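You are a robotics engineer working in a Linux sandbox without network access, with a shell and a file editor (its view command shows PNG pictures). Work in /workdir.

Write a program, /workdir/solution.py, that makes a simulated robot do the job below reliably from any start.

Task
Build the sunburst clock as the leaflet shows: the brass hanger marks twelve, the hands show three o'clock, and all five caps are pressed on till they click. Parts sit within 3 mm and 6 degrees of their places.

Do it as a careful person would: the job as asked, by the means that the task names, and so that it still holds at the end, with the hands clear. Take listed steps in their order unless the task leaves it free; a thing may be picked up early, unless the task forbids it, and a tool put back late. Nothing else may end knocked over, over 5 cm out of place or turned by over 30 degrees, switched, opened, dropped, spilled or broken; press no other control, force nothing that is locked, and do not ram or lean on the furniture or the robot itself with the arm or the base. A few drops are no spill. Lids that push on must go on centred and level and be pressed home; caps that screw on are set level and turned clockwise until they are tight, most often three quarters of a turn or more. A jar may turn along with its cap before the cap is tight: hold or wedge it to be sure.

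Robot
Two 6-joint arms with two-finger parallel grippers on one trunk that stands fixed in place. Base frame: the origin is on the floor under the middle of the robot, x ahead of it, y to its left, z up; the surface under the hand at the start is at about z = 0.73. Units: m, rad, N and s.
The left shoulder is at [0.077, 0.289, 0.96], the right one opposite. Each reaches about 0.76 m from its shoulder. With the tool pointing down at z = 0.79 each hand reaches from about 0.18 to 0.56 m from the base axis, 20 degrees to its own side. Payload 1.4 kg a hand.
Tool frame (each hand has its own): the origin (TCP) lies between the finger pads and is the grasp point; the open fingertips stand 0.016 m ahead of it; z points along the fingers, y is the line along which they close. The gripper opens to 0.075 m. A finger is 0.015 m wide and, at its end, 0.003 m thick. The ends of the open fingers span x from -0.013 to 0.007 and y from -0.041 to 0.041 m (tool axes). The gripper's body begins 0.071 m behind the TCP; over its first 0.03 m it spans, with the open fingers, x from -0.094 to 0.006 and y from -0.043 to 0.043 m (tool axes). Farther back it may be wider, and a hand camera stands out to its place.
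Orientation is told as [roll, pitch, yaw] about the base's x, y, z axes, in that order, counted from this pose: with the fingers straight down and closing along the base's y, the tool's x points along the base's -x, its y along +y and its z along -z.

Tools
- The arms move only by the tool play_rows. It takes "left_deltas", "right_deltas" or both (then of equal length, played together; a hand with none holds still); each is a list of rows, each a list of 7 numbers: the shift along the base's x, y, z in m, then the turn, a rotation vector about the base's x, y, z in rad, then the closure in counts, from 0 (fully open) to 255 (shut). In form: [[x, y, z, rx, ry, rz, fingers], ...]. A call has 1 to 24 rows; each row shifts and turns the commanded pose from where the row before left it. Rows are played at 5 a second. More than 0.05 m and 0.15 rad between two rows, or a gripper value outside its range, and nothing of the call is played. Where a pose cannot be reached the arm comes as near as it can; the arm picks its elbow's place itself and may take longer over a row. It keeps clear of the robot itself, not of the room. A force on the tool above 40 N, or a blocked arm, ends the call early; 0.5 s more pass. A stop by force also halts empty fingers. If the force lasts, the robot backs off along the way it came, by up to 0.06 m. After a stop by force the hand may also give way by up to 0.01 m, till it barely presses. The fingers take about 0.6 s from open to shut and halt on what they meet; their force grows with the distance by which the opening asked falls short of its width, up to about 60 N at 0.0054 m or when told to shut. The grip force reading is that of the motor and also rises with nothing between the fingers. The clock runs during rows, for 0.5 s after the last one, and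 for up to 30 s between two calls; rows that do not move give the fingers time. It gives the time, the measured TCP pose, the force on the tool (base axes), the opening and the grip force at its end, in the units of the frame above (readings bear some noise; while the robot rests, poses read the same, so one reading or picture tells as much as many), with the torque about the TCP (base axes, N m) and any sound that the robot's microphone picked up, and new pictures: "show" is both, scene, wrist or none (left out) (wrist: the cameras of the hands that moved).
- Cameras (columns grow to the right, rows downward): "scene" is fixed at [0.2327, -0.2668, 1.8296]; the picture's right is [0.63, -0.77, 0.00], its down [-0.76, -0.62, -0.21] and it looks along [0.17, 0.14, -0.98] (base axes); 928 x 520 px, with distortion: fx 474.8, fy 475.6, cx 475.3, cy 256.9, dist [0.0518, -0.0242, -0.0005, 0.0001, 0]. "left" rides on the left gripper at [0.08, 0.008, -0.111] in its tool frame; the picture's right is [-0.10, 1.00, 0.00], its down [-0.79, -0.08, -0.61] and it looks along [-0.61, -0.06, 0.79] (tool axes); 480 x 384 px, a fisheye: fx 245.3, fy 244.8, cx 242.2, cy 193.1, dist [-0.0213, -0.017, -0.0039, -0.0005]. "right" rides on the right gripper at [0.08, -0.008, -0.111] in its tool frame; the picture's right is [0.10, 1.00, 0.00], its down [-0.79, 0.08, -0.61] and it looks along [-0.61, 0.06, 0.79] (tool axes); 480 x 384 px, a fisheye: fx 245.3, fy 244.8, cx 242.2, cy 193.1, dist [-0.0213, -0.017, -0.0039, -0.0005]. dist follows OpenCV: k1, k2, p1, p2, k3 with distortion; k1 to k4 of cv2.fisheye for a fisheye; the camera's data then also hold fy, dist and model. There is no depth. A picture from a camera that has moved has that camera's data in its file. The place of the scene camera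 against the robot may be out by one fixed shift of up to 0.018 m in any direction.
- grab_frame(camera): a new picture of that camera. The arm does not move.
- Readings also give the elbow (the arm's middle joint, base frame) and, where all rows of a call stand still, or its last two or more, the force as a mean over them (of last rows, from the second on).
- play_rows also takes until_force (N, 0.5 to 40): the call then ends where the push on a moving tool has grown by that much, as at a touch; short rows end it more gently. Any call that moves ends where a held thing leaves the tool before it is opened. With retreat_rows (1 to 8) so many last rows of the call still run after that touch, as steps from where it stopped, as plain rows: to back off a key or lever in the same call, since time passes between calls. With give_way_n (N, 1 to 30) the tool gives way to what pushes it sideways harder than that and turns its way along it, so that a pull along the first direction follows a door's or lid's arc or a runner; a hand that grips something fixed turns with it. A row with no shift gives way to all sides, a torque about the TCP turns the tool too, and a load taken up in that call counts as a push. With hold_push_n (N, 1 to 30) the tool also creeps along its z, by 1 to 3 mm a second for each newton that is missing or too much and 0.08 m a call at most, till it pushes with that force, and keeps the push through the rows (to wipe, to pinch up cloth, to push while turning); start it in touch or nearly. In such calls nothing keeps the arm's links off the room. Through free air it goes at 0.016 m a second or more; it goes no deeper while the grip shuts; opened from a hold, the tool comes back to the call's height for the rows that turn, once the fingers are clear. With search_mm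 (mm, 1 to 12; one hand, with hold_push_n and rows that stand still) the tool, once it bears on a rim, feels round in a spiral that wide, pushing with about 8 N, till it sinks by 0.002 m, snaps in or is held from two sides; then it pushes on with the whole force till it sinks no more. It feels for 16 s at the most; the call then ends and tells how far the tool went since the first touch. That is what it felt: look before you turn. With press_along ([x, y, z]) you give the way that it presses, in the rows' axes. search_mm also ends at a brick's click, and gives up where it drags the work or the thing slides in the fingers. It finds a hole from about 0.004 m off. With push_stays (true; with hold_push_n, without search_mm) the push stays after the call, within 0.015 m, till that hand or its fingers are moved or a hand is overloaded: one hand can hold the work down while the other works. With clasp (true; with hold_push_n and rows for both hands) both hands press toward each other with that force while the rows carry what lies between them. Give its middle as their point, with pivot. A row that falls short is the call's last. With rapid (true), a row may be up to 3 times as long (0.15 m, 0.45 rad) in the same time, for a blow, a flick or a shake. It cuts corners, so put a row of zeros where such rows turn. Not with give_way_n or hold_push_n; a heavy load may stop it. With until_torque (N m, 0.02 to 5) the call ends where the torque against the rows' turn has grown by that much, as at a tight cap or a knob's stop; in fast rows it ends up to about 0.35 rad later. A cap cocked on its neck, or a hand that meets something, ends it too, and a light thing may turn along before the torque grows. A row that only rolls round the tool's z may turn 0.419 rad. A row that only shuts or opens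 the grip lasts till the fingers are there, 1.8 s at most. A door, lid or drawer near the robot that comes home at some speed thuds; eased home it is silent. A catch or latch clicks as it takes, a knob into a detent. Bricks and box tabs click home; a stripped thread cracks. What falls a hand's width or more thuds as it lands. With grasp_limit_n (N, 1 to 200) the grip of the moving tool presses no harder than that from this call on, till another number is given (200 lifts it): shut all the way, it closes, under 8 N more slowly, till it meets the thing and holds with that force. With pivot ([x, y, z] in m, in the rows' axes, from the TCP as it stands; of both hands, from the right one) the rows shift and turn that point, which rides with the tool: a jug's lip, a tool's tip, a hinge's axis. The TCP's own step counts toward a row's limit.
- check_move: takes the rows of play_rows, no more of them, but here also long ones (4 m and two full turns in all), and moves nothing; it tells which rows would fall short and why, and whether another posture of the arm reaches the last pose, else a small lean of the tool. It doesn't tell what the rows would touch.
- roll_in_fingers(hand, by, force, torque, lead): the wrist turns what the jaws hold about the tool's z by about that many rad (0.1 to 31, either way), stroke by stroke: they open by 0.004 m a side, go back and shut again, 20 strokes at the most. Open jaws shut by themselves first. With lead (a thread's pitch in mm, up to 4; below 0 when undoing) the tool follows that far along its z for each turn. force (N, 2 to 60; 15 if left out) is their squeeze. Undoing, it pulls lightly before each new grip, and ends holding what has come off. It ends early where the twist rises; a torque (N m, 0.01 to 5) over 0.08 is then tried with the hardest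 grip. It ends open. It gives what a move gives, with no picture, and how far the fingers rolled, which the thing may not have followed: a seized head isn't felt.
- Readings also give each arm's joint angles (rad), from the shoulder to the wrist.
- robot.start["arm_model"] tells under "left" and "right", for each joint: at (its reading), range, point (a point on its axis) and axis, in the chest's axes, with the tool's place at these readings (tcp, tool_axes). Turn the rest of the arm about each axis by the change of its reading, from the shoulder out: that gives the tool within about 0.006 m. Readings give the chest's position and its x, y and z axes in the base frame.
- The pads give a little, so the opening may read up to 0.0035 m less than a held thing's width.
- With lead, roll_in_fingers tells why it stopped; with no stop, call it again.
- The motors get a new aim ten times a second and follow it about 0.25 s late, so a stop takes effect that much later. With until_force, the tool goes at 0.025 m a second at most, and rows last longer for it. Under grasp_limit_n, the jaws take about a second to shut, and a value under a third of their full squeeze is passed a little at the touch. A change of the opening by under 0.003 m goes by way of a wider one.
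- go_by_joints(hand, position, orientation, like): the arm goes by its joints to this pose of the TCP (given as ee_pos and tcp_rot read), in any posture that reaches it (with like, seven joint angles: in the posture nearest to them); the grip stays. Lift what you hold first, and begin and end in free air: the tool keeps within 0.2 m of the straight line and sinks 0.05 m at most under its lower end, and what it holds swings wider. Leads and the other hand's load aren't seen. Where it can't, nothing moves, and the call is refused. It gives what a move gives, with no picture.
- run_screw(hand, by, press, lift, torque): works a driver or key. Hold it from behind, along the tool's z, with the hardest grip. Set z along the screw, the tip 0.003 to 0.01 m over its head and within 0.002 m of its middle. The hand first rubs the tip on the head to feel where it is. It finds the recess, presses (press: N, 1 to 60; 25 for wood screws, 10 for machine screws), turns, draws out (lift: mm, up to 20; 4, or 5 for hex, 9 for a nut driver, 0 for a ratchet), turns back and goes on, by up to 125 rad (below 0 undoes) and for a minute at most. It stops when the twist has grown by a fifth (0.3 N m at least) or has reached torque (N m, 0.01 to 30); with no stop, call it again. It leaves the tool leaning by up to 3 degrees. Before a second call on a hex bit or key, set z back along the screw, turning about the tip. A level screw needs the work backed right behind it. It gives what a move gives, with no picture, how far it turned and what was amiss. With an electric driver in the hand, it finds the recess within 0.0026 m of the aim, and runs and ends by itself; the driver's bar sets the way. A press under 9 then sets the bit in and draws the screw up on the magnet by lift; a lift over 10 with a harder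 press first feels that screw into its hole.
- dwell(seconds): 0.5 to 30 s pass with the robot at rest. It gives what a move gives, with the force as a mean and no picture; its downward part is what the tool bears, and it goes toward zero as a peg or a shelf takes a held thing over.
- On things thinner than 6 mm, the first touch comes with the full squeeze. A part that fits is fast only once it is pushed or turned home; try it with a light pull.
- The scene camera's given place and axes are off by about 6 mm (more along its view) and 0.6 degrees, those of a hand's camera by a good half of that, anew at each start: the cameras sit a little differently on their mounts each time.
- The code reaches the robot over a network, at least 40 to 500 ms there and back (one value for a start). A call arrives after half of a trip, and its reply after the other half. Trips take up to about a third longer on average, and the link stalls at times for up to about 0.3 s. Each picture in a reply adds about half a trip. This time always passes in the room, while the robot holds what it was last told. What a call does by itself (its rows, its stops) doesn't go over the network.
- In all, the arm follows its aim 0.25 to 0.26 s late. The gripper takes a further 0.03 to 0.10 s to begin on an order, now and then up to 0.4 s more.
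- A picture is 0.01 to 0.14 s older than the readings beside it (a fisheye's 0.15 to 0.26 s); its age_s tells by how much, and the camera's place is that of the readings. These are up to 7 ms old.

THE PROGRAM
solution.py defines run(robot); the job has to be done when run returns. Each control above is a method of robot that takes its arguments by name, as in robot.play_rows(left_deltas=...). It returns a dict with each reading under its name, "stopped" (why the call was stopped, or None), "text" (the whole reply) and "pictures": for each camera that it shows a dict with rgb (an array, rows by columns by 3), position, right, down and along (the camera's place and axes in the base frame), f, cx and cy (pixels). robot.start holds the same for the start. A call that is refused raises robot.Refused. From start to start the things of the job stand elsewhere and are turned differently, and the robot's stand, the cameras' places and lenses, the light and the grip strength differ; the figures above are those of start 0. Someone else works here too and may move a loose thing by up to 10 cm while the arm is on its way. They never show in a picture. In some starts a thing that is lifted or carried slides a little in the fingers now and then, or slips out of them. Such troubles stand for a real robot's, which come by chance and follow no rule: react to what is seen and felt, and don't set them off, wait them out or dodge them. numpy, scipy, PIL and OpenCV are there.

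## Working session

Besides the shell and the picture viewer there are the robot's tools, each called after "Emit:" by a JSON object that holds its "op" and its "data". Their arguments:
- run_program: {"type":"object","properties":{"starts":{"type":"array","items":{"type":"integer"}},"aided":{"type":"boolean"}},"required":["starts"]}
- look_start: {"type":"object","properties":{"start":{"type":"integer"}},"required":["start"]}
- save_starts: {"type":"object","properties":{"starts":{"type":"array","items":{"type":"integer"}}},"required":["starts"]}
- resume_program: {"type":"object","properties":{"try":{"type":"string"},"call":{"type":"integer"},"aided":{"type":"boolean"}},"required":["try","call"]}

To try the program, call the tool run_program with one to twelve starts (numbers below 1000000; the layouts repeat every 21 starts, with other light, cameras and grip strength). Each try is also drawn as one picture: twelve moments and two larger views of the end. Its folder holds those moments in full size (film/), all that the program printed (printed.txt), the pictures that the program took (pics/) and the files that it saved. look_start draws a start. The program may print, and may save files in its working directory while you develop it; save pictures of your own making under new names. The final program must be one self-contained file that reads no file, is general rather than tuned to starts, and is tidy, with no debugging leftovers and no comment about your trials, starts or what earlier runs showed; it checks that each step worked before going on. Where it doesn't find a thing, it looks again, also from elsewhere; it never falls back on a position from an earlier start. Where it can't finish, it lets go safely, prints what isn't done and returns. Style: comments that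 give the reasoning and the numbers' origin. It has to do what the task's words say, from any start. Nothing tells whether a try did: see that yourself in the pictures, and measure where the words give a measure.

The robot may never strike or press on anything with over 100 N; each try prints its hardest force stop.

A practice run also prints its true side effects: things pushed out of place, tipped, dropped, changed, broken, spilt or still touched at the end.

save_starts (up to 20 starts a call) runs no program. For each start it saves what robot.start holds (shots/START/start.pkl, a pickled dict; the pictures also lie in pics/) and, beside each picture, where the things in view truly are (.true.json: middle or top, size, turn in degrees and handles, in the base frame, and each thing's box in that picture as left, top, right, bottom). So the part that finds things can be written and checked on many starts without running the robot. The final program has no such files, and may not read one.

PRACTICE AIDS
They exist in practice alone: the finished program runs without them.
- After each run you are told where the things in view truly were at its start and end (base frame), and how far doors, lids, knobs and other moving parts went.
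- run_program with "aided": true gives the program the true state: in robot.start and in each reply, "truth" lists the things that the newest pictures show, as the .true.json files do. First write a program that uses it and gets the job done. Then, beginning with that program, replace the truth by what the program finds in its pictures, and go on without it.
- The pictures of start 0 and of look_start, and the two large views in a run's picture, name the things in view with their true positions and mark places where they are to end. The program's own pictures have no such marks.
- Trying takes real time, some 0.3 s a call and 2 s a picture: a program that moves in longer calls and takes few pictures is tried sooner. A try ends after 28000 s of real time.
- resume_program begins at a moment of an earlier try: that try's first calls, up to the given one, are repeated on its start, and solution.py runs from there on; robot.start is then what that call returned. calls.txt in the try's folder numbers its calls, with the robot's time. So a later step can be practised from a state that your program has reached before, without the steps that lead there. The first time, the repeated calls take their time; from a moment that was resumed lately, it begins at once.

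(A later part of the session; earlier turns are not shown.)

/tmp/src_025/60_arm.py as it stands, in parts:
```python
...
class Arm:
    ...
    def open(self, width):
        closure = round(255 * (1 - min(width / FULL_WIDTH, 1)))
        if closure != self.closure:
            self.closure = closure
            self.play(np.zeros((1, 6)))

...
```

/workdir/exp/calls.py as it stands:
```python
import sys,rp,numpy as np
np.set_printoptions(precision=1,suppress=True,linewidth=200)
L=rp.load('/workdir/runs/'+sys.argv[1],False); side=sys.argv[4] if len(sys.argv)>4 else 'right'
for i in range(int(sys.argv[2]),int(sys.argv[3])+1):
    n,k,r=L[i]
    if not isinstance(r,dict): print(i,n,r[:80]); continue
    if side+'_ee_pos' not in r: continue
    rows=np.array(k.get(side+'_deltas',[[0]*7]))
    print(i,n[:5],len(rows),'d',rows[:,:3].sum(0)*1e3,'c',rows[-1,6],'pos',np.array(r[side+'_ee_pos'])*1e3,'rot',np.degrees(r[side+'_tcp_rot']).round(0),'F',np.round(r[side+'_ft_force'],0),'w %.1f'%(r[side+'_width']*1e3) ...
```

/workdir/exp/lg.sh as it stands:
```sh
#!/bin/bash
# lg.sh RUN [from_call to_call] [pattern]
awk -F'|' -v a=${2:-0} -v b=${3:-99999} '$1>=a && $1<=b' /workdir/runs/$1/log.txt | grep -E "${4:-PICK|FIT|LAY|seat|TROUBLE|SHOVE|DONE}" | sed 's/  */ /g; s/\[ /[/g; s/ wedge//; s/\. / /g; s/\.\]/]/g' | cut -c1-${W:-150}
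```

```bash
cd /workdir; grep -h "hole" runs/026_*/log.txt | awk '{print $3}' | sort -n | tr '\n' ' '; echo; grep -n "hole" src/50_world.py; sed -n '/def relocate/,/^    def [a-z_]*(self.*[^e]$/p' src/50_world.py | head -90
```

```text
0.07 0.1 0.25 0.25 0.28 0.29 0.33 0.35 0.36 0.43 0.55 0.57 0.62 0.63 0.66 0.69 0.7 0.76 0.76 0.78 0.79 0.8 0.81 0.89 0.91 0.92 1.02 1.03 1.05 1.07 1.13 1.19 1.2 1.21 1.26 1.28 1.39 1.42 1.42 1.44 1.45 1.45 1.48 1.5 1.55 1.58 1.59 1.62 1.63 1.66 1.66 1.67 1.7 1.72 1.78 1.78 1.81 1.82 1.82 1.84 1.86 1.88 1.91 2.07 2.15 2.21 2.21 2.24 2.24 2.24 2.25 2.47 2.51 2.57 2.69 3.44 9.1 9.17 9.68 9.73 10 10 10 10 10 10 10 10 10 10 10 10 10 10 10 10.92 11.71 11.82 11.83 12.16 13.05 13.26 13.77 14.71 15.2 15.24 15.25 15.54 16.19 16.53 17.89 18.24 20.09 22.19 
142:def hole_contrast(view, top):
145:    ring, hole = (np.log(view.colours(view.project(middles + at_height(points, 0))).mean(-1).clip(0) + 8)
148:    return (np.percentile(level - hole, 70, axis=1) / (abs(ring - level).mean(1) + 0.05)).max()
299:            # From near by, the grain has a contrast of 1.5 at most, and a hole one of 9 or more.
300:            best.kind = UPTURNED[part.kind.upright] if hole_contrast(view, spot) > 4 else part.kind.upright
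301:            trace("   hole", hole_contrast(view, spot))  #DBG
307:            # An upturned cap's edges are faint, but its hole tells it. A cap rarely lies on its side, unless it was laid so.
308:            hole = max(hole_contrast(view, apply(seen.pose, np.r_[0, 0, CAP.height])) for seen in found[1:3])
309:            bonus = {CAP: 0.09 - 0.06 * part.doubted, UPTURNED_CAP: 0.13 + hole / 40, LYING_CAP: 0.16 * (part.kind is LYING_CAP)}
310:            trace("   hole", hole)  #DBG
314:            is_plain = best.quality > found[0].quality + 0.25 or best.kind is UPTURNED_CAP and hole > 8
    def relocate(self, part, view):
        """A known part as a view shows it. Its place is searched more widely, and its posture is checked."""
        found = [self.locate(part.kind, part.pose, view, 2.5 * MM, [part])]
        if found[0].quality < 0.62 and (found[0].quality > 0.15 or part in self.parts):
            middle = shift(*part.middle)
            motions = [shift(*step) for step in circle(5 * MM, 5)]
            if found[0].quality < 0.4 and part in self.parts:
                motions += [shift(*step) for step in circle(11 * MM, 7)]
                motions += [middle @ rz(turn * DEG) @ inverse(middle) for turn in (-24, -12, 12, 24) if not part.kind.is_round]
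            found += [self.locate(part.kind, motion @ part.pose, view, 2.5 * MM, [part]) for motion in motions]
        best = max(found, key=lambda seen: seen.quality - 8 * norm(seen.middle - part.middle))
        if best.quality < 0.55 and part.kind.upright in WEDGES + [ROSETTE] and (part in self.parts or self.on_base(part)):
            best = max(best, self.locate_askew(part, view), key=lambda seen: seen.quality)
        spot = apply(best.pose, np.r_[0, 0, WEDGE_THICK])
        if part.kind.upright in INLAYS and norm(view.pose[:3, 3] - spot) < 0.2 and view.shows(view.project(spot + at_height(circle(5 * MM, 8), 0))).all():
            # From near by, the grain has a contrast of 1.5 at most, and a hole one of 9 or more.
            best.kind = UPTURNED[part.kind.upright] if hole_contrast(view, spot) > 4 else part.kind.upright
            trace("   hole", hole_contrast(view, spot))  #DBG
        if part.kind.upright is CAP and best.quality > 0.3:
            centre = shift(*best.middle[:2], part.pose[2, 3]) @ rz(heading(part.pose))
            others = [(kind, turn) for kind in CAP.postures for turn in ([0] if kind.is_round else np.arange(8) * np.pi / 4)]
            found = [best] + [self.locate(kind, centre @ rz(turn), view, 1.5 * MM, [part]) for kind, turn in others]
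            trace("   postures", best.middle * 1e3, np.array([seen.quality * 100 for seen in found]))  #DBG
            # An upturned cap's edges are faint, but its hole tells it. A cap rarely lies on its side, unless it was laid so.
            hole = max(hole_contrast(view, apply(seen.pose, np.r_[0, 0, CAP.height])) for seen in found[1:3])
            bonus = {CAP: 0.09 - 0.06 * part.doubted, UPTURNED_CAP: 0.13 + hole / 40, LYING_CAP: 0.16 * (part.kind is LYING_CAP)}
            trace("   hole", hole)  #DBG
            best = max(found, key=lambda seen: seen.quality + bonus[seen.kind])
            # From afar or at a slant the postures look alike, so only a plain difference counts.
            sight = view.pose[:3, 3] - best.middle
            is_plain = best.quality > found[0].quality + 0.25 or best.kind is UPTURNED_CAP and hole > 8
            if best.kind is not part.kind and not is_plain and (norm(sight) > 0.2 or sight[2] < 0.62 * norm(sight)):
                best = Part(part.kind, shift(*(best.middle - part.middle)[:2]) @ part.pose, best.quality)
        return best

    def clash(self, part, without=None):
```

```bash
cd /workdir; sed -n 254,284p src/80_job.py; echo ......; sed -n 518,730p src/80_job.py
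```

```text
            obstacles = Obstacles(self.world.heights([part for part in self.world.parts if not part.fitted]))
            values[table.fine] = self.fit_costs(kind, goals, inverse(table.pose[table.fine]), table.width[table.fine], obstacles).min((1, 2))
        return values

    def plan(self, part, goals, without=()):
        """The cheapest way to take a part: straight to a goal, or to lay it out afresh, which costs 4 more.
        The cost of the picking alone is its risk."""
        table, obstacles = self.tables[part.kind], Obstacles(self.world.heights([part, *without]))
        values, plans = self.grasp_values(part.kind, goals), []
        upright = part.kind is part.kind.upright
        for arm in self.near(part):
            costs, openings = pick_costs(arm, turned(part.kind, part.pose), table, obstacles)
            grasps = turned(part.kind, np.eye(4)) @ table.pose[:, None]
            for other, grasp in part.tried:
                step = difference(grasps, grasp)
                costs += (other is arm) * (0.25 + 1.25 * np.exp(-norm(step[..., 3:]) / 0.25))
            onward = values + (0 if upright else 4) if goals and (arm is self.fitter or not upright) else np.inf + values
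            aside = (4 if upright else 8) + 3 * part.moves
            total = costs + np.minimum(onward, aside)[:, None] + 0.7 * (arm is not self.active)
            n, k = np.unravel_index(total.argmin(), total.shape)
            plans.append(Plan(total[n, k], part, arm, grasps[n, k], table.width[n], openings[n, k], table.fine[n],
                              upright and onward[n] < aside, costs[n, k]))
        return min(plans, key=lambda plan: plan.cost, default=Plan(np.inf, part, *[None] * 6, np.inf))

    def advance(self, kind, goals):
        """One move towards fitting a part of a kind; a goal that is reached leaves the list."""
        if not self.loose(kind):
            self.find(kind)
        if not self.loose(kind):
            raise Trouble(f"no loose {kind.name} is to be seen")
        for part, (n, goal) in product(self.loose(kind), enumerate(goals)):
......
    def fit(self, goals):
        """Sets the load on its pin and lets go. False if it is held in a way that suits no goal, or won't go on."""
        arm, load, world = self.fitter, self.load, self.world
        costs = self.fit_costs(load.kind, goals, load.in_hand[None], load.width, Obstacles(world.heights()))[0]
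        costs += 0.15 * norm(difference(np.array([load.tool_for(turned(load.kind, goal.pose)) for goal in goals]), arm.pose)[..., 3:])
        if np.isinf(costs.min()):
            return False
        g, k = np.unravel_index(costs.argmin(), costs.shape)
        seat, pin = turned(load.kind, goals[g].pose)[k], goals[g].pin
        trace("FIT", load.kind.name, goals[g].name, costs.min())  #DBG
        self.last_place = seat[:3, 3]
        if not (self.drop_in if load.kind in INLAYS else self.thread)(seat, pin):
            self.rise(arm, 20 * MM)
            load.part.moves -= 1
            load.part.doubted = True
            return False
        is_home = self.touches_dial() if load.kind in INLAYS else arm.snapped
        part = self.release(arm, load.kind, seat)
        part.is_home = is_home
        if not is_home:
            self.confirm(arm, part)
        return True

    def is_down(self, part, goal):
        """A cap is heard to go home. The dark gaps round an inlaid wedge make it seem higher than it is, so it is felt."""
        arm = self.fitter
        if part.kind in INLAYS and not part.is_home:
            tools, costs = touch_poses(arm, apply(goal.pose, np.array([-7 * MM, 0, WEDGE_THICK + 14 * MM])))
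            room = Obstacles(self.world.heights([part])).room(shift(z=-12 * MM) @ tools, 0.0)
            costs += effort(arm, tools, -19 * MM) + 0.3 * norm(difference(tools, arm.pose)[:, 3:]) + 10 * (room < 0)
            arm.open(0)
            self.travel(arm, tools[costs.argmin()])
            self.look(arm)
            arm.settle(tools[costs.argmin()], 2 * MM, 5 * MM, 2)
            part.is_home = self.touches_dial()
            self.rise(arm, 20 * MM)
            if not part.is_home and part.pose[2, 3] < goal.pose[2, 3] + 3 * MM:
                part.pose = perched_on(goal.pose)
        return part.is_home if part.kind in (*INLAYS, CAP) else abs(part.pose[2, 3] - goal.pose[2, 3]) < 3 * MM

    def touches_dial(self):
        """Lowers the shut fingertips. True if they stop at the dial's height; a wedge on top of its pin is 5 mm higher."""
        arm, dial = self.fitter, self.world.clock[2, 3] + DIAL
        arm.open(0)
        arm.move(shift(z=dial - 6 * MM - lowest_point(arm.pose, 0.0)) @ arm.pose, 0.03)
        trace("   felt", (lowest_point(arm.pose, 0.0) - dial) * 1e3)  #DBG
        # Fingers that have shut on a wedge's sides would come down on its neighbours.
        is_level = arm.width < 8 * MM and abs(lowest_point(arm.pose, 0.0) - dial) < 2.6 * MM
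        self.rise(arm, 8 * MM)
        return is_level

    def thread(self, seat, pin):
        """Tries the load on its pin, at the place seen and then round it, and takes it down to its seat."""
        arm, load = self.fitter, self.load
        # A picture leaves open how deep a cap sits in the fingers, and so where its hole is. Its rim is set on the pin first.
        first = shift(*4 * MM * (load.kind is CAP) * load.tool_for(seat)[:3, 1]) @ seat
        self.travel(arm, load.tool_for(first @ shift(z=pin + 7 * MM)))
        self.look(arm)
        if load.kind is CAP:
            arm.settle(load.tool_for(first @ shift(z=pin + 4 * MM)), 1.2 * MM, 2 * MM, 2)
            # The depth is known to 2 mm; a cap that sinks further has slid onto the pin.
            if (self.lower(first, pin) > 2.2 * MM or arm.snapped) and self.press_home():
                return True
            self.back_off(seat, pin, 0.0)
        for n, aside in enumerate(np.vstack([np.zeros((4, 2)), circle(0.9 * MM, 4), circle(1.6 * MM, 5)])):
            aim = seat @ shift(*aside)
            self.hover(aim @ shift(z=pin + 2.3 * MM))
            sunk = self.lower(aim, pin)
            # A cap goes only 2.5 mm onto its pin before it has to be pressed; lest that go unnoticed, every fourth try is pressed.
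            if load.kind is CAP and (sunk > 1.2 * MM or arm.snapped or n % 4 == 2) and self.press_home():
                return True
            if load.kind is not CAP and sunk > 3.3 * MM:
                arm.move(load.tool_for(aim), 0.04)
                trace("   down", self.offset(seat) * SC)  #DBG
                return True
            self.back_off(seat, pin, sunk)
        return False

    def lower(self, aim, pin):
        """Sets the load down with about 2 N, and tells how far below the pin's top it has got."""
        self.fitter.step(self.load.tool_for(aim @ shift(z=pin - 6 * MM)), in_free_air=False)
        trace("   try sunk", (pin - self.offset(aim)[2]) * 1e3, self.offset(aim) * SC, self.fitter.reply["right_ft_force"])  #DBG
        return pin - self.offset(aim)[2]

    def back_off(self, seat, pin, sunk):
        """Lifts the load off the pin. If it stood on top, that tells how deep it sits in the fingers."""
        if sunk < 1.2 * MM:
            self.look(self.fitter, resting_at=seat[2, 3] + pin)
        self.fitter.step(shift(z=max(sunk, 0) + 3.5 * MM) @ self.fitter.pose, in_free_air=False)

    def press_home(self):
        """A cap snaps on at 8 to 15 N. From about 25 N on the wrist folds, and the board may slide."""
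        arm, start = self.fitter, self.fitter.pose
        for force in (10, 15, 20):
            if not arm.snapped:
                arm.move(start, force=(0, 0, -force))
                trace("   pressed", force, arm.miss(start) * 1e3, arm.reply["right_ft_force"], arm.snapped)  #DBG
        # The cap may have slid up in the fingers, and a light pull would take it off again.
        arm.move(start, force=(0, 0, -4 * arm.snapped))
        return arm.snapped

    def drop_in(self, seat, pin):
        """The fingers would meet the neighbours before a wedge is on its short pin. So it is let go just above the pin
        and nudged to and fro between the open fingers; if they then close in on nothing, it has dropped into place."""
        arm, load = self.fitter, self.load
        beside = sum(np.sign(apply(inverse(seat), part.middle)[1]) for part in self.world.parts
                     if part.fitted and norm(part.pose[:3, 3] - seat[:3, 3]) < 0.05)
        clear = self.world.clock[2, 3] + DIAL + 1.5 * MM

        def above_neighbours(pose):
            return shift(z=max(0, clear - lowest_point(load.tool_for(pose), load.width))) @ pose

        # It comes down 15 mm further out, where the gap is 4 mm wider on each side, and slides in over the rim and the pin.
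        # Half of that has to do where the elbow would be too straight for fine moves.
        entries = seat @ shift(np.arange(15, 6, -1) * MM, -1.5 * MM * beside)
        entry = entries[np.argmax(np.minimum(arm.joints(load.tool_for(shift(z=WEDGE_THICK) @ entries))[:, 2], 0.5))]
        over_pin = above_neighbours(seat @ shift(z=pin + 1.5 * MM))
        low = shift(z=over_pin[2, 3] - seat[2, 3] + 1.5 * MM) @ entry
        self.travel(arm, load.tool_for(shift(z=WEDGE_THICK + 6 * MM) @ entry))
        self.look(arm)
        arm.settle(load.tool_for(shift(z=WEDGE_THICK + 3 * MM) @ entry), 1.5 * MM, 2.5 * MM, 2)
        arm.move(load.tool_for(low), 0.03)
        arm.settle(load.tool_for(low), 3 * MM, 1.2 * MM, 2)
        trace("   slot", self.offset(low) * SC, self.offset(seat)[2] * 1e3)  #DBG
        if self.offset(seat)[2] > WEDGE_THICK - MM:
            return False
        arm.move(load.tool_for(shift(z=MM) @ over_pin), 0.02)
        self.look(arm)
        perched = perched_on(seat)
        for outward in np.array([0, 0, -0.8, 0.8, 0, -1.4, 1.4]) * MM:
            aim = shift(*outward * seat[:3, 0]) @ over_pin
            self.hover(aim)
            # A fingertip that has sagged catches on a neighbour's edge, and comes free higher up.
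            if self.offset(aim)[0] > 4 * MM:
                arm.move(load.tool_for(shift(z=3 * MM) @ aim), 0.02)
                self.hover(aim)
            arm.open(arm.width + 4.5 * MM)
            cage = shift(z=clear - lowest_point(arm.pose, arm.width)) @ arm.pose
            for across in np.array([1, -1, 0]) * (-beside or 1):
                arm.move(shift(*3.5 * MM * across * seat[:3, 1]) @ cage, 0.015)
                trace("      cage", (inverse(seat) @ arm.pose - inverse(seat) @ cage)[:3, 3] * 1e3)  #DBG
            arm.settle(cage, 2 * MM, 0.9 * MM, 2)
            # Free fingers end up to 5 mm from where they are sent.
            arm.grip(15, 0.6 * load.width)
            trace("   drop", outward * 1e3, "width", arm.width * 1e3, arm.miss(cage) * 1e3)  #DBG
            if arm.width < 0.8 * load.width:
                arm.open(load.width)
                self.rise(arm, 10 * MM)
                return True
            across = load.in_hand[1, 3]
            load.gripped = load.in_hand = inverse(arm.pose) @ shift(*outward * seat[:3, 0]) @ perched
            load.gripped[1, 3] = across
            self.look(arm)
            trace("   perched", self.offset(seat) * SC)  #DBG
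            over_pin = above_neighbours(shift(z=1.5 * MM) @ perched)
        return False

    # ------------------------------------------------------------ all of it

    def recover(self):
        """After trouble: puts down what is still held, gets clear and looks round."""
        arm, load = self.active, self.load
        arm.regain_command()
        if load and arm.holds(load.width) and not arm.snapped:
            with suppress(Trouble):
                self.rise(arm, 20 * MM)
            with suppress(Trouble):
                self.lay_out(arm, [])
        if self.load and arm.holds(load.width):
            corners = apply(arm.pose @ load.in_hand, load.kind.tops * (1, 1, 0))
            with suppress(Trouble):
                arm.move(shift(z=-(corners[:, 2] - self.world.heights()[cells(corners)]).min().clip(0)) @ arm.pose)
                self.release(arm, load.kind, arm.pose @ load.in_hand)
        lost, self.load = self.load, None
        with suppress(Trouble):
            arm.open(max(arm.width + 10 * MM, 30 * MM))
        if lost:
            self.last_place = arm.pose[:3, 3]
            self.world.former.append(Part(lost.kind, arm.pose @ lost.in_hand))
        with suppress(Trouble):
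            self.rise(arm, 35 * MM)
        with suppress(Trouble):
            arm.regain_command()
            view = self.look(arm)
            if lost:
                self.find_again(lost.kind.upright, view)

    def build(self):
        self.survey()
        steps = leaflet_steps(self.world.clock)
        self.world.seats = [(kind, goal.pose) for kind, goals in steps for goal in goals if kind is not CAP]
        self.world.seats += [(kind, perched_on(seat)) for kind, seat in self.world.seats if kind in INLAYS]
        for kind, goals in steps:
            for _ in range(10 * len(goals) + 20):
                if not goals:
                    break
                try:
                    self.advance(kind, goals)
                except Trouble as trouble:
                    print(str(trouble)[:90])
                    trace("TROUBLE", trouble)  #DBG
                    self.recover()
            if goals:
                break
        with suppress(Trouble):
            self.park(self.active)
        for kind, goals in steps:
            for goal in goals:
                print("Not done:", kind.name, goal.name)


def run(robot):
    Builder(robot).build()
```

```bash
cd /workdir; cat exp/cap.py; for r in runs/024_* runs/025_*; do python3 - $r <<'E'
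import sys,re
t=[0]
last=0
for l in open(sys.argv[1]+'/log.txt'):
    m=re.match(r'(\d+)\|(\d+)',l)
    if not m: continue
    last=int(m.group(2))
    if 'DONE' in l: t.append(last)
g=sorted((b-a for a,b in zip(t,t[1:])),reverse=True)
print(sys.argv[1],len(t)-1,last,g[:4],last-t[-1])
E
done; cat src/60_arm.py | head -80
```

```text
# ---- development only: ends a try that takes too long
_play, _trace = Arm.play, trace
def trace(*a):
    if a[0] == 'DONE': STATE['done'] = STATE['robot'].clock
    _trace(*a)
def play(self, rows, **o):
    if STATE['robot'].clock > min(2700, STATE.get('done', -250) + 750): raise SystemExit('time')
    return _play(self, rows, **o)
Arm.play = play
runs/024_start210 20 1502 [142, 127, 118, 117] 0
runs/024_start211 11 1938 [251, 134, 118, 106] 755
runs/024_start212 20 1493 [125, 124, 115, 110] 0
runs/024_start213 20 1369 [125, 95, 95, 95] 0
runs/024_start214 18 2354 [184, 165, 154, 109] 753
runs/024_start215 20 2157 [235, 206, 164, 159] 0
runs/024_start216 20 1826 [191, 142, 141, 129] 0
runs/024_start217 20 1605 [144, 134, 131, 120] 0
runs/024_start218 19 2418 [193, 164, 160, 147] 506
runs/024_start219 20 1663 [222, 178, 155, 120] 0
runs/024_start220 20 1853 [271, 163, 157, 122] 0
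runs/024_start221 20 1471 [123, 120, 116, 114] 0
runs/025_start222 20 2038 [299, 174, 159, 152] 0
runs/025_start223 20 2163 [263, 230, 138, 130] 0
runs/025_start224 20 1767 [188, 147, 139, 126] 0
runs/025_start225 20 1687 [247, 142, 114, 102] 0
runs/025_start226 20 2615 [453, 207, 181, 180] 0
runs/025_start227 20 1725 [186, 172, 152, 109] 0
runs/025_start228 20 1697 [226, 146, 134, 100] 0
runs/025_start229 20 2076 [349, 217, 133, 123] 0
runs/025_start230 20 1861 [278, 141, 132, 129] 0
runs/025_start231 20 1988 [216, 186, 155, 146] 0
runs/025_start232 7 1471 [173, 126, 121, 117] 750
runs/025_start233 20 1798 [178, 151, 133, 127] 0


# ---------------------------------------------------------------- moving an arm

FULL_WIDTH = 75 * MM
TIP = shift(MM, 0, FINGER_TIP)  # the middle of the fingertips in the tool's frame


class Trouble(Exception):
    """A step didn't work; the job goes on from a fresh look."""


class Arm:
    """One arm. Poses are true ones, as far as the calibration knows them; `q` are joint angles as read."""

    # A joint only starts once its command leads it by this much, so every move is commanded that much further.
    STICTION = np.array([0.25, 0.8, 0.5, 0.35, 0.3, 0.4]) * DEG
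    # Half the play between each motor, where the angle is read, and its link.
    BACKLASH = np.array([0.165, 0.03, 0.02, 0.04, 0.06, 0.03]) * DEG
    STIFFNESS = np.array([75, 75, 70, 12, 9, 9])  # N m / rad, from pressing on the board

    def __init__(self, robot, side):
        self.robot, self.side = robot, side
        self.chain = Chain(robot.start, side)
        self.q, self.snapped = None, False
        self.take(robot.start)
        picture = robot.start["pictures"][side]
        camera = shift(*picture["position"])
        camera[:3, :3] = Rotation.from_matrix(np.c_[picture["right"], picture["down"], picture["along"]]).as_matrix()
        self.calibration = Calibration(self.chain, inverse(self.reading) @ camera)
        self.command, self.strain, self.closure, self.white = None, np.zeros(6), 0, 1
        self.forget_place()

    def forget_place(self):
        self.correction = np.eye(4)  # what the last picture adds to the calibration near this place
        self.leads = np.outer((-1, 1), self.STICTION)  # backwards and forwards; they change with the posture

    def take(self, reply):
        roll, pitch, yaw = reply[self.side + "_tcp_rot"]
        self.reading = shift(*reply[self.side + "_ee_pos"]) @ rz(yaw) @ ry(pitch) @ rx(roll) @ DOWN
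        motors = self.chain.joints(self.reading)
        self.q = motors if self.q is None else np.clip(self.q, motors - self.BACKLASH, motors + self.BACKLASH)
        self.width = reply[self.side + "_width"]
        self.reply = reply
        # A cap snaps as it goes home and pops as it comes off.
        sounds = str(reply.get("heard"))
        home, off = max(sounds.rfind("snap"), sounds.rfind("click")), sounds.rfind("pop")
        self.snapped = self.snapped if home == off else home > off

    @property
    def pose(self):
        return self.correction @ self.calibration.tool(self.q)

    def joints(self, T):
        return self.calibration.joints(inverse(self.correction) @ T)

    def play(self, rows, **options):
        """Plays steps of the commanded pose with the present closure."""
        # A row may be 0.05 m and 0.15 rad long at most.
        pieces = (np.maximum(norm(rows[:, :3]) / 0.049, norm(rows[:, 3:]) / 0.149) + 1).astype(int)
        # The robot keeps four decimals of a row; what is rounded off goes into the next one, or the command would drift.
        rows = np.diff(np.cumsum(np.repeat(rows / pieces[:, None], pieces, 0), 0).round(4), axis=0, prepend=0)
        rows = np.c_[rows, np.full(len(rows), self.closure)]
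        for first in range(0, len(rows), 24):
            self.take(self.robot.play_rows(**{self.side + "_deltas": rows[first:first + 24].tolist()}, **options))
            if self.reply["stopped"] or "out of reach" in self.reply["text"]:
                self.command, self.strain = None, np.zeros(6)
                raise Trouble(f"the {self.side} arm stopped: {self.reply['stopped'] or 'out of reach'}")
            for row in rows[first:first + 24] if self.command is not None else ():
                self.command = nudge(self.command, row[:6])

    def regain_command(self):
        """After a stop the commanded pose is unknown; a move by joints to where the tool is sets it anew."""
        if self.command is None:
            # With the elbow nearly straight such a move may end centimetres off, so the tool is lifted and drawn in first.
            if self.q[2] < 0.6:
                inward = unit(self.chain.root[:2] - self.reading[:2, 3])
                with suppress(Trouble):
                    self.play(np.c_[np.outer((0, 0, 1, 1, 1), inward), np.ones(5) / 2, np.zeros((5, 3))] * 0.012)
            self.command = self.reading
```

```bash
cd /workdir; sed -n 80,193p src/60_arm.py; grep -n "clock" exp/mock.py exp/dbg.py | head; head -30 src/10_geometry.py
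```

```text
            self.command = self.reading
            turn = Rotation.from_matrix((self.reading @ inverse(DOWN))[:3, :3]).as_euler("xyz")
            with suppress(self.robot.Refused):
                self.take(self.robot.go_by_joints(hand=self.side, position=self.reading[:3, 3].tolist(), orientation=turn.tolist(),
                                                  like=list(self.reply[self.side + "_joint angles"])))
                if self.reply["stopped"]:
                    self.command = self.reading

    def commands_along(self, path, speed):
        """Joint commands that carry the joints along a dense path, easing in and out, with the lead that stiction needs."""
        poses = self.chain.pose(path)
        steps = difference(poses[1:], poses[:-1])
        # A radian counts as 0.2 m, which makes the row's two limits come at about the same speed.
        length = np.r_[0, np.cumsum(np.maximum(norm(steps[:, :3]), 0.2 * norm(steps[:, 3:])) + 1e-9)]
        count = int(np.ceil(5 * length[-1] / speed)) + (2 if length[-1] > 4 * MM else 0)
        pace = np.minimum(np.minimum(np.arange(count) + 1, count - np.arange(count)), 3)
        places = length[-1] * np.cumsum(pace) / pace.sum()
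        now, before = (np.stack([np.interp(at, length, joint) for joint in path.T], -1) for at in (places, places - 0.02))
        return now + self.lead(np.clip((now - before) / (0.04 * DEG), -1, 1))

    def lead(self, way):
        """How far each joint's command has to be ahead of its link to go backwards (-1), stay (0) or go forwards (1)."""
        return self.leads.mean(0) + way * ((self.leads[1] - self.leads[0]) / 2 + self.BACKLASH)

    def send(self, commands):
        poses = np.concatenate([[self.reading if self.command is None else self.command], self.chain.pose(commands)])
        self.play(difference(poses[1:], poses[:-1]))

    def follow(self, *paths, speed=0.14):
        """Goes along joint paths, one after the other."""
        commands = np.vstack([self.commands_along(path, speed) for path in paths])
        self.send(np.vstack([commands, commands[-1]]))

    def jacobian(self, q):
        """The fingertips' shift and turn per radian, a row for each joint."""
        return difference(self.calibration.tool(q + 1e-6 * np.eye(6)) @ TIP, self.calibration.tool(q) @ TIP) * 1e6

    def line(self, start, end):
        """The joint path on which the fingertips go straight."""
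        step = difference(end @ TIP, start @ TIP)
        return self.joints(np.array([nudge(start @ TIP, part * step) for part in np.linspace(0, 1, 16)]) @ inverse(TIP))

    def move(self, target, speed=0.06, force=(0, 0, 0)):
        """Goes straight to a pose. To push with a force there, each joint is commanded on by its torque over its stiffness."""
        path = self.line(self.pose, target)
        if norm(difference(self.correction @ self.calibration.tool(path[-1]), target)[:3]) > 8 * MM or self.chain.margin(path[-1]) < -0.3:
            raise Trouble(f"the {self.side} arm can't get there")
        before, self.strain = self.strain, self.jacobian(path[-1])[:, :3] @ force / self.STIFFNESS
        self.follow(path + np.linspace(before, self.strain, len(path)), speed=speed)

    def miss(self, target):
        return difference(target @ TIP, self.pose @ TIP)[:3]

    def step(self, target, in_free_air=True):
        """A move of millimetres. Each joint that moves lands about 0.1 degrees off, so as few are moved as will do,
        with a degree of turn counted like a millimetre. In free air their leads are learnt from where they land."""
        weights = np.repeat([1 / MM, 1 / DEG], 3)
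        jacobian, error = self.jacobian(self.q) * weights, difference(target @ TIP, self.pose @ TIP) * weights
        chosen = np.array(list(product((0, 1), repeat=6)))[1:]
        turns = chosen * (np.linalg.pinv(jacobian.T * chosen[:, None]) @ error)
        turn = turns[np.argmin(norm(turns @ jacobian - error) ** 2 + chosen @ (0.1 * DEG * norm(jacobian)) ** 2)]
        if abs(turn).max() > 4 * DEG:
            return self.move(target, 0.04)
        way, aim, motors = np.sign(turn), self.q + turn, self.chain.joints(self.reading)
        first = motors + self.lead(way) - way * (self.BACKLASH + 0.15 * DEG)
        last = np.where(way, aim + self.lead(way), first)
        self.strain = np.zeros(6)
        # At the end the leads are taken back, so that the joints rest in the middle of their stiction.
        self.send(np.vstack([np.linspace(first, last, 4), last, last, last - self.lead(way) + self.lead(0) + way * self.BACKLASH]))
        if in_free_air:
            stuck = abs(self.chain.joints(self.reading) - motors) < 0.05 * DEG
            short = np.where(stuck, way * np.maximum(abs(turn), 0.15 * DEG), 0.5 * (aim - self.q)).clip(-0.25 * DEG, 0.25 * DEG)
            self.leads += short * abs(way) * (0.7 + 0.3 * np.outer((-1, 1), way))
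            self.leads = self.leads.clip(*(np.outer((-1, 1), self.STICTION) + limit * DEG for limit in (-0.6, 0.6)))

    def settle(self, target, across, up, tries=4):
        """Steps on till the fingertips are near enough across and in height."""
        for left in range(tries, -1, -1):
            miss = self.miss(target)
            trace("      miss", miss * 1e3)  #DBG
            if norm(miss[:2]) < across and abs(miss[2]) < up:
                return True
            if left:
                self.step(target)
        return False

    def raised(self, T, z):
        """The pose T lifted to the height z, and drawn towards the shoulder as far as the arm's reach asks."""
        inward = np.arange(0, 0.15, 0.003)[:, None] * unit(self.chain.root[:2] - T[:2, 3])
        poses = shift(*inward.T, max(z - T[2, 3], 0)) @ T
        return poses[np.argmax(np.minimum(self.chain.margin(self.joints(poses)), 0.015))]

    def open(self, width):
        closure = round(255 * (1 - min(width / FULL_WIDTH, 1)))
        if closure != self.closure:
            self.closure = closure
            self.play(np.zeros((1, 6)))

    def grip(self, force, least_width=0.0):
        # The leads are taken back first, or the joints would creep on by millimetres as the fingers shake them.
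        self.send(self.chain.joints(self.reading)[None] + self.lead(0))
        self.closure = round(255 * (1 - least_width / FULL_WIDTH))
        self.play(np.zeros((2, 6)), grasp_limit_n=force)

    def holds(self, width):
        """True if the fingers have halted on something that may be a part of this width."""
        return self.width > max(0.45 * width, FULL_WIDTH * (1 - self.closure / 255) + MM)

    def photograph(self):
        view = View(self.robot.grab_frame(camera=self.side)["pictures"][self.side], self.q, self.width)
        view.mask_gripper(self.calibration.mount)
        self.calibration.predict(view)
        view.white = self.white
        return view
exp/mock.py:6:    def __init__(s,start): s.start=start; s.calls=0; s.clock=0; s.cmd={a:reading(start,a) for a in('left','right')}; s.w={'left':.075,'right':.075}; s.B=None
exp/mock.py:16:                s.cmd[a]=nudge(s.cmd[a],np.array(row[:6])); s.clock+=.2; s.shut=k.get("grasp_limit_n") and row[6] or (row[6] if row[6]==getattr(s,"shut",0) else 0); s.w[a]=s.hold if s.shut else .075*(1-row[6]/255)
exp/mock.py:19:        s.clock+=.9; return s.reply()
exp/mock.py:23:        board,clock,fixed,inp,parts,cals=WW[s.n]; W=s.world=World(board); W.clock,W.fixed,W.in_play=clock,fixed.copy(),inp; W.parts=[Part(K[n],T.copy()) for n,T in parts if T[0,3]<.75 or n!='cap']
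exp/mock.py:34:    def look(s,arm,resting_at=None): s.robot.clock+=2
exp/mock.py:35:    def confirm(s,arm,part): s.robot.clock+=2; return True
exp/mock.py:46:    SEQ=[]; t=time.process_time(); r=Rb(rp.load(f'/workdir/runs/007_start{n}')[0][2]); B=M(r); B.n=n; B.robot=r; r.B=B; B.build(); print(n,'calls',r.calls,'clock %d cpu %d'%(r.clock,time.process_time()-t),''.join(SEQ).replace('P',' '))
exp/dbg.py:11:    if LOGF or STATE.get('loud'): print(*(['%d|%d'%(r.calls,r.clock)] if r else []),*[round(float(x),2) if isinstance(x,(float,np.floating)) else x for x in a],file=LOGF or sys.stdout,flush=True)
from collections import namedtuple
from contextlib import suppress
from itertools import product

import cv2
import numpy as np
from scipy.optimize import least_squares
from scipy.spatial import ConvexHull
from scipy.spatial.transform import Rotation

MM = 0.001
DEG = np.pi / 180


# ---------------------------------------------------------------- rigid motions (4 x 4, or stacks of them)

def spin(axis, angle):
    angle = np.asarray(angle, float)
    T = np.zeros(angle.shape + (4, 4)) + np.eye(4)
    i, j = (axis + 1) % 3, (axis + 2) % 3
    T[..., i, i] = T[..., j, j] = np.cos(angle)
    T[..., j, i] = np.sin(angle)
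    T[..., i, j] = -np.sin(angle)
    return T


def rx(angle):
    return spin(0, angle)
```

```bash
cd /workdir; for s in 222 228 231; do echo == $s; W=170 exp/lg.sh 025_start$s 0 99999 "TROUB"; done; echo == 226; W=170 exp/lg.sh 025_start226 0 99999 "TROUB|DONE|FIT (cap|ros)"
```

```text
== 222
85|168 TROUBLE the right arm stopped: stopped in row 5 (right hand): the held thing left the tool; the commanded pose is now the measured one
186|377 TROUBLE the right arm stopped: stopped in row 5 (right hand): the force on the tool passed its limit at 40 N (the readings are from after the stop); the commanded
193|389 TROUBLE the right arm didn't arrive
438|874 TROUBLE the fingers missed the maple
674|1325 TROUBLE the right arm stopped: stopped in row 2 (right hand): the held thing left the tool; the commanded pose is now the measured one
== 228
110|224 TROUBLE the fingers missed the padauk
421|845 TROUBLE the right arm didn't arrive
== 231
901|1601 TROUBLE the fingers missed the cap
912|1618 TROUBLE the fingers missed the cap
== 226
77|158 DONE padauk at 6 [0.6 -0.1 -1.1 -0.5 -1.6 -0.3]
106|218 DONE padauk at 9 [-0.4 1.1 -1.5 2 0.9 0.1]
126|253 DONE padauk at 12 [1.4 -0.1 -1.2 -1.2 -1.3 -0.1]
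184|370 DONE padauk at 3 [-0.7 -0.1 -0.1 0.4 0.3 0.2]
241|487 DONE maple at 4 [0 0 0 0 0 0]
324|642 DONE maple at 7 [0 0 0 0 0 0]
398|791 DONE maple at 10 [0 0 0 0 0 0]
486|972 DONE maple at 1 [0 0 0 0 0 0]
524|1044 DONE walnut at 8 [0 0 0 0 0 0]
570|1133 DONE walnut at 2 [0 0 0 0 0 0]
660|1300 DONE walnut at 5 [0.7 0.2 5.7 -1.5 2.6 -0.5]
712|1404 DONE walnut at 11 [0 0 0 0 0 0]
734|1444 FIT cap at 6 0.38
750|1476 DONE cap at 6 [0 0 0 -0 -0 -150]
776|1525 FIT cap at 3 0.43
806|1584 DONE cap at 3 [0 0 0 0 0 105]
838|1656 FIT cap at 9 0.45
1009|2003 FIT cap at 9 0.44
1026|2037 DONE cap at 9 [0 0 0 -0 -0 -135]
1057|2106 FIT cap at 12 0.76
1073|2140 DONE cap at 12 [0 0 0 -0 -0 -90]
1084|2161 FIT rosette on the arbor 0.53
1182|2347 DONE rosette on the arbor [0.4 0.5 -0 -0.3 -0.4 45 ]
1203|2388 DONE hour hand on the arbor [-0.5 0.3 0.1 0.1 0.4 -0.1]
1226|2435 DONE minute hand on the arbor [2 1.2 -0.8 -0 -0.5 -0.2]
1266|2522 TROUBLE the fingers didn't get down beside the lying cap
1295|2575 FIT cap on the arbor 0.37
1315|2615 DONE cap on the arbor [0 0 0 0 0 60]
```

```bash
cd /workdir; W=190 exp/lg.sh 025_start222 165 200 "."; cd exp; OMP_NUM_THREADS=1 python3 calls.py 025_start222 180 194 2>&1 | cut -c1-260; cd ..; echo; W=190 exp/lg.sh 025_start228 408 426 "."
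```

```text
165|319 look 0.68 69 [-1.4 -0.3 0 0.1 0.1 -0.2]
165|319 seen padauk 0.81 [-0.3 -0.5 0.1 -0 0.4 0 ]
165|319 miss [-0.1 -1.7 -6.2]
166|322 miss [1.8 -1.3 0.7]
167|324 miss [0.4 0.7 0.3]
168|327 behind [0.1 0.5 -0.2]
168|327 behind [0.1 0.5 -0.2]
171|331 look 0.67 69 [-1 2.1 -1.2 0.2 0.2 0 ]
171|331 seen padauk 0.88 [-3.2 -1.9 0.1 -0.2 0.1 -2.6]
171|331 SHOVE padauk [672.7 -569.2 736.4] right risk 7.53 gain -1.99 [48.7 39.8 63.2] 6.0 lean 45.0 1.81
175|346 look 0.56 25 [-1.5 -1.3 0.1 -0.1 0.1 -0.2]
175|346 seen padauk 0.86 [-0.5 1.5 0.3 0.5 0.1 0.6]
175|346 miss [1.2 -0.3 -3.3]
176|351 behind [0.9 0.7 -0.9]
176|351 behind [0.9 0.7 -0.9]
179|355 look 0.68 17 [-2.1 0.1 -1 0.1 0.2 -0.1]
179|355 seen padauk 0.76 [7.2 -0.9 -0.9 1.1 -0.5 5.4]
179|355 SHOVE padauk [716.4 -539.8 735.9] right risk 7.57 gain 6.37 [-32.5 23.3 0 ] 6.0 lean 50.0 3.39
183|371 look 0.88 21 [-3.3 0.5 -1.9 0.1 0.4 -0 ]
183|371 seen padauk 0.74 [0.4 -3.5 -3.2 -0.3 0.3 -0.6]
183|371 miss [5.3 -1.8 -0.5]
184|373 miss [-2.5 0 -5.1]
185|375 miss [-0.9 0.2 -4.3]
186|377 TROUBLE the right arm stopped: stopped in row 5 (right hand): the force on the tool passed its limit at 40 N (the readings are from after the stop); the commanded pose is now the mea
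191|383 look 0.83 27 [-0.1 0.9 -0.5 0.1 0 -0 ]
191|383 SHOVE padauk [716.8 -543.2 732.8] right risk inf gain 12.63 [-32.2 23.7 0 ] 6.0 lean 50.0 3.9
193|389 TROUBLE the right arm didn't arrive
198|396 look 0.85 26 [0.1 0.9 -0.3 0.1 -0 0 ]
198|396 SHOVE padauk [716.8 -543.2 732.8] right risk inf gain 13.16 [-34 8.3 0 ] 6.0 lean 50.0 3.75
180 play_ 1 d [0. 0. 0.] c 255.0 pos [ 689.5 -594.6  794.6] rot [  52.   -1. -119.] F [-2.  1. -2.] w 0.0  
181 play_ 24 d [-2.7 20.2 -5.1] c 255.0 pos [ 691.3 -579.   805.9] rot [-22. -53.   1.] F [ 5. -3.  1.] w 0.0  
182 play_ 19 d [ 36.   -1.5 -10.1] c 255.0 pos [ 725.  -578.9  792.8] rot [-58.  -0.  67.] F [-12.   4.   3.] w 0.0  
184 play_ 5 d [ 3.5 -8.9 -4.6] c 255.0 pos [ 732.7 -585.   797. ] rot [-59.   0.  67.] F [-17.   7.   5.] w 0.0  
185 play_ 7 d [0.5 2.  7.1] c 255.0 pos [ 731.  -585.2  796.6] rot [-59.   0.  67.] F [-13.   6.   4.] w 0.0  
186 play_ 17 d [-35.3  31.9  -8.3] c 255.0 pos [ 736.1 -586.7  796.2] rot [-62.   0.  67.] F [ 3. -1. -2.] w 0.0  stopped in row 5 (right hand): the force
187 play_ 5 d [-33.1  14.1  30. ] c 255.0 pos [ 699.6 -574.6  818.1] rot [-59.   1.  67.] F [12. -4. -3.] w 0.0  
188 go_by 1 d [0. 0. 0.] c 0 pos [ 702.3 -574.8  810.8] rot [-59.   1.  67.] F [12. -3. -3.] w 0.0  
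189 play_ 1 d [0. 0. 0.] c 153.0 pos [ 698.2 -573.7  805.3] rot [-58.   1.  67.] F [ 8. -2. -2.] w 30.0  
190 play_ 6 d [-3.1  1.2 26.6] c 153.0 pos [ 698.  -572.8  836.4] rot [-58.   1.  67.] F [ 8. -3. -2.] w 30.0  
192 play_ 1 d [0. 0. 0.] c 255.0 pos [ 695.1 -571.8  833.7] rot [-57.   1.  67.] F [ 2. -1. -1.] w 0.0  
193 play_ 8 d [ 30.6  -9.2 -55.5] c 255.0 pos [ 735.8 -585.5  818.1] rot [-62.   0.  67.] F [-17.   5.   5.] w 0.0  
194 play_ 5 d [-33.2  14.   30. ] c 255.0 pos [ 691.  -568.7  804.1] rot [-56.   1.  67.] F [ 9. -2. -2.] w 0.0  

409|806 look 0.72 303 [0.6 0.9 1 0.3 -0.2 0.1]
409|806 match maple [788.4 -157.8] 0.73
409|806 match maple [854.3 -253.9] 0.57
409|806 match maple [768.4 -215.8] 0.54
409|806 match maple [704.3 -359.9] 0.52
409|806 match maple [651.7 -293.9] 0.51
409|806 match maple [858.6 -364 ] 0.5
409|806 match maple [623.7 -536.1] 0.47
409|806 match maple [704.3 -507.9] 0.44
409|806 match maple [638.3 -353.9] 0.44
409|806 match maple [724.1 -232.3] 0.43
409|806 match maple [717.6 -357.8] 0.41
409|806 match maple [830.6 -368 ] 0.39
409|806 match maple [700.2 -455.6] 0.38
409|806 found maple [725 -362.3 737 ] 0.61 False
409|806 found maple [706.9 -348.8 738.7] 0.56 True
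409|806 found maple [767.7 -163.6 735.6] 0.42 False
409|806 found maple [655.7 -278.9 737 ] 0.24 True
409|806 found maple [840.6 -363.3 736.4] 0.18 False
409|806 found maple [698.2 -471.5 737.3] 0.14 False
409|806 found maple [754.8 -218.8 735.4] 0.13 False
409|806 found maple [820.9 -367 737.2] 0.12 False
409|806 found maple [715.4 -241.9 736.5] 0.12 False
409|806 found maple [848.4 -240.4 737 ] 0.11 False
409|806 found maple [701.3 -494.3 736 ] 0.1 False
409|806 found maple [633.4 -340.7 736.7] 0.07 False
409|806 found maple [614.4 -527.7 740.1] 0.05 False
409|806 PICK maple [725 -362.3 737 ] right cost 5.03 risk 1.03 lean 40.0 turn 0.0 z 1.5 w 43.0 57.0
411|811 look None None [0 0 0 0 0 0]
411|811 seen maple 0.28 [13.2 -3.6 1.8 -12.2 -2.8 -15.8]
411|811 match maple [658.1 -266.3] 0.72
411|811 match maple [648.3 -450.9] 0.54
411|811 match maple [714.2 -341.6] 0.45
411|811 match maple [668.3 -281.9] 0.39
411|811 match maple [695.8 -365.6] 0.38
411|811 match maple [696.6 -352 ] 0.38
411|811 match maple [659.7 -349.9] 0.38
411|811 match maple [699.8 -313.6] 0.36
411|811 match maple [649.8 -453.6] 0.3
411|811 match maple [659.8 -262.4] 0.3
411|811 match maple [650.3 -340.9] 0.29
411|811 found maple [665 -249.6 738.1] 0.13 False
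411|811 found maple [705 -329.7 737.4] 0.11 False
411|811 found maple [713.8 -351.9 735.9] 0.09 False
411|811 found maple [653.4 -467.6 738.1] 0.08 False
411|811 found maple [650.9 -274 736.9] 0.07 False
411|811 found maple [680 -351.2 733.6] 0.07 False
411|811 found maple [699 -378.4 736.7] 0.07 False
411|811 found maple [676.4 -287.3 736.7] 0.06 False
411|811 found maple [651.7 -354.9 736.6] 0.04 False
411|811 found maple [646.1 -330.4 736.3] 0.03 False
411|811 found maple [640.7 -441.3 736.7] 0.03 False
413|817 look 0.71 369 [-0.1 0.6 -0.9 0.2 0 0 ]
413|817 match maple [852.4 -420.2] 0.72
413|817 match maple [795.7 -201.9] 0.62
413|817 match maple [775.1 -350.3] 0.59
413|817 match maple [852.1 -290.3] 0.56
413|817 match maple [853.8 -454.4] 0.54
413|817 match maple [720.2 -401.6] 0.5
413|817 match maple [718.2 -435.6] 0.5
413|817 match maple [753.9 -233.7] 0.47
413|817 match maple [813.1 -326.3] 0.46
413|817 match maple [824.6 -420 ] 0.45
413|817 match maple [746.1 -232.3] 0.43
413|817 match maple [637.6 -353.8] 0.43
413|817 match maple [764.1 -354.3] 0.41
413|817 found maple [718.4 -416.5 736.2] 0.46 False
413|817 found maple [835.5 -417.1 736.2] 0.38 False
413|817 found maple [810.2 -415.8 737.3] 0.32 False
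413|817 found maple [788.7 -345.7 737.3] 0.26 False
413|817 found maple [715.9 -448.7 737.1] 0.18 False
413|817 found maple [762.6 -224.7 736 ] 0.17 False
413|817 found maple [737.9 -241.1 736.4] 0.12 False
413|817 found maple [856.7 -440.3 736.2] 0.12 False
413|817 found maple [844 -300.8 736.5] 0.11 False
413|817 found maple [826.5 -322.3 736.7] 0.1 False
413|817 found maple [787.9 -212.1 736.7] 0.09 False
413|817 found maple [650.9 -354.4 737 ] 0.08 False
413|817 found maple [756.3 -362.1 737.1] 0.07 False
416|825 look 0.74 46 [-0 -1.4 0.7 -0.2 -0 -0.2]
416|825 match maple [727.1 -256.3] 0.62
416|825 match maple [796.4 -365.8] 0.53
416|825 match maple [838.6 -228 ] 0.5
416|825 match maple [752.1 -244.3] 0.49
416|825 match maple [855.7 -225.1] 0.49
416|825 match maple [722.9 -257.7] 0.48
416|825 match maple [721.4 -426 ] 0.46
416|825 match maple [780.1 -238.3] 0.45
416|825 match maple [376.4 -775.8] 0.43
416|825 match maple [861.9 -488.3] 0.42
416|825 match maple [740.1 -361.7] 0.4
416|825 match maple [720.2 -437.6] 0.4
416|825 match maple [726.3 -361.9] 0.4
416|825 found maple [730.4 -348 737.6] 0.25 False
416|825 found maple [762.3 -242.5 736.9] 0.25 False
416|825 found maple [825.1 -228.1 735.5] 0.22 False
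416|825 found maple [748.8 -367.7 735.8] 0.21 False
416|825 found maple [781.9 -368.9 734.6] 0.17 False
416|825 found maple [716.1 -450.9 736.4] 0.15 False
416|825 found maple [731.9 -428.8 735.9] 0.14 False
416|825 found maple [869.1 -498.1 736.4] 0.14 False
416|825 found maple [366.6 -778.7 735.7] 0.14 False
416|825 found maple [742.7 -252 737.3] 0.11 False
416|825 found maple [709.9 -262 735.8] 0.1 False
416|825 found maple [859.6 -237.8 735.4] 0.1 False
416|825 found maple [791.7 -230.6 737.3] 0.08 False
419|834 look 0.71 165 [0.1 0.7 0.1 0.2 -0 0.1]
419|834 match maple [487.9 19.7] 0.64
419|834 match maple [808.4 -188.2] 0.62
419|834 match maple [753.9 -416.3] 0.55
419|834 match maple [752.1 -242.3] 0.55
419|834 match maple [726.3 -252.1] 0.5
419|834 match maple [726.3 -361.9] 0.49
419|834 match maple [814.1 -188.3] 0.47
419|834 match maple [789.9 -378.3] 0.46
419|834 match maple [779.6 -237.8] 0.45
419|834 match maple [603.1 -147.7] 0.43
419|834 match maple [448.4 110.2] 0.42
419|834 match maple [629.9 -326.3] 0.41
419|834 match maple [482.9 17.7] 0.4
419|834 found maple [732 -351.4 736.1] 0.56 False
419|834 found maple [795.5 -187.8 736.6] 0.41 False
419|834 found maple [732.1 -263.7 736 ] 0.23 False
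419|834 found maple [437 114.4 748.2] 0.17 False
419|834 found maple [762.9 -241 736.2] 0.17 False
419|834 found maple [825 -185 735.6] 0.16 False
419|834 found maple [775.2 -370.1 736 ] 0.14 False
419|834 found maple [737.8 -407.2 736 ] 0.13 False
419|834 found maple [793.4 -243.7 737 ] 0.12 False
419|834 found maple [474.6 21.5 744.9] 0.09 False
419|834 found maple [637.2 -335.9 736.9] 0.07 False
419|834 found maple [501 9.3 746.1] 0.07 False
419|834 found maple [614.8 -152.7 739.9] 0.07 False
419|834 SHOVE maple [732 -351.4 736.1] right risk inf gain 13.87 [-72.4 -19.7 0 ] 11.0 lean 45.0 1.63
421|845 TROUBLE the right arm didn't arrive
425|850 look 0.95 16 [-0.7 0.2 -0.2 0 0.1 0.1]
425|850 SHOVE maple [732 -351.4 736.1] right risk inf gain 12.57 [-91.7 -25 0 ] 11.0 lean 45.0 1.64
```

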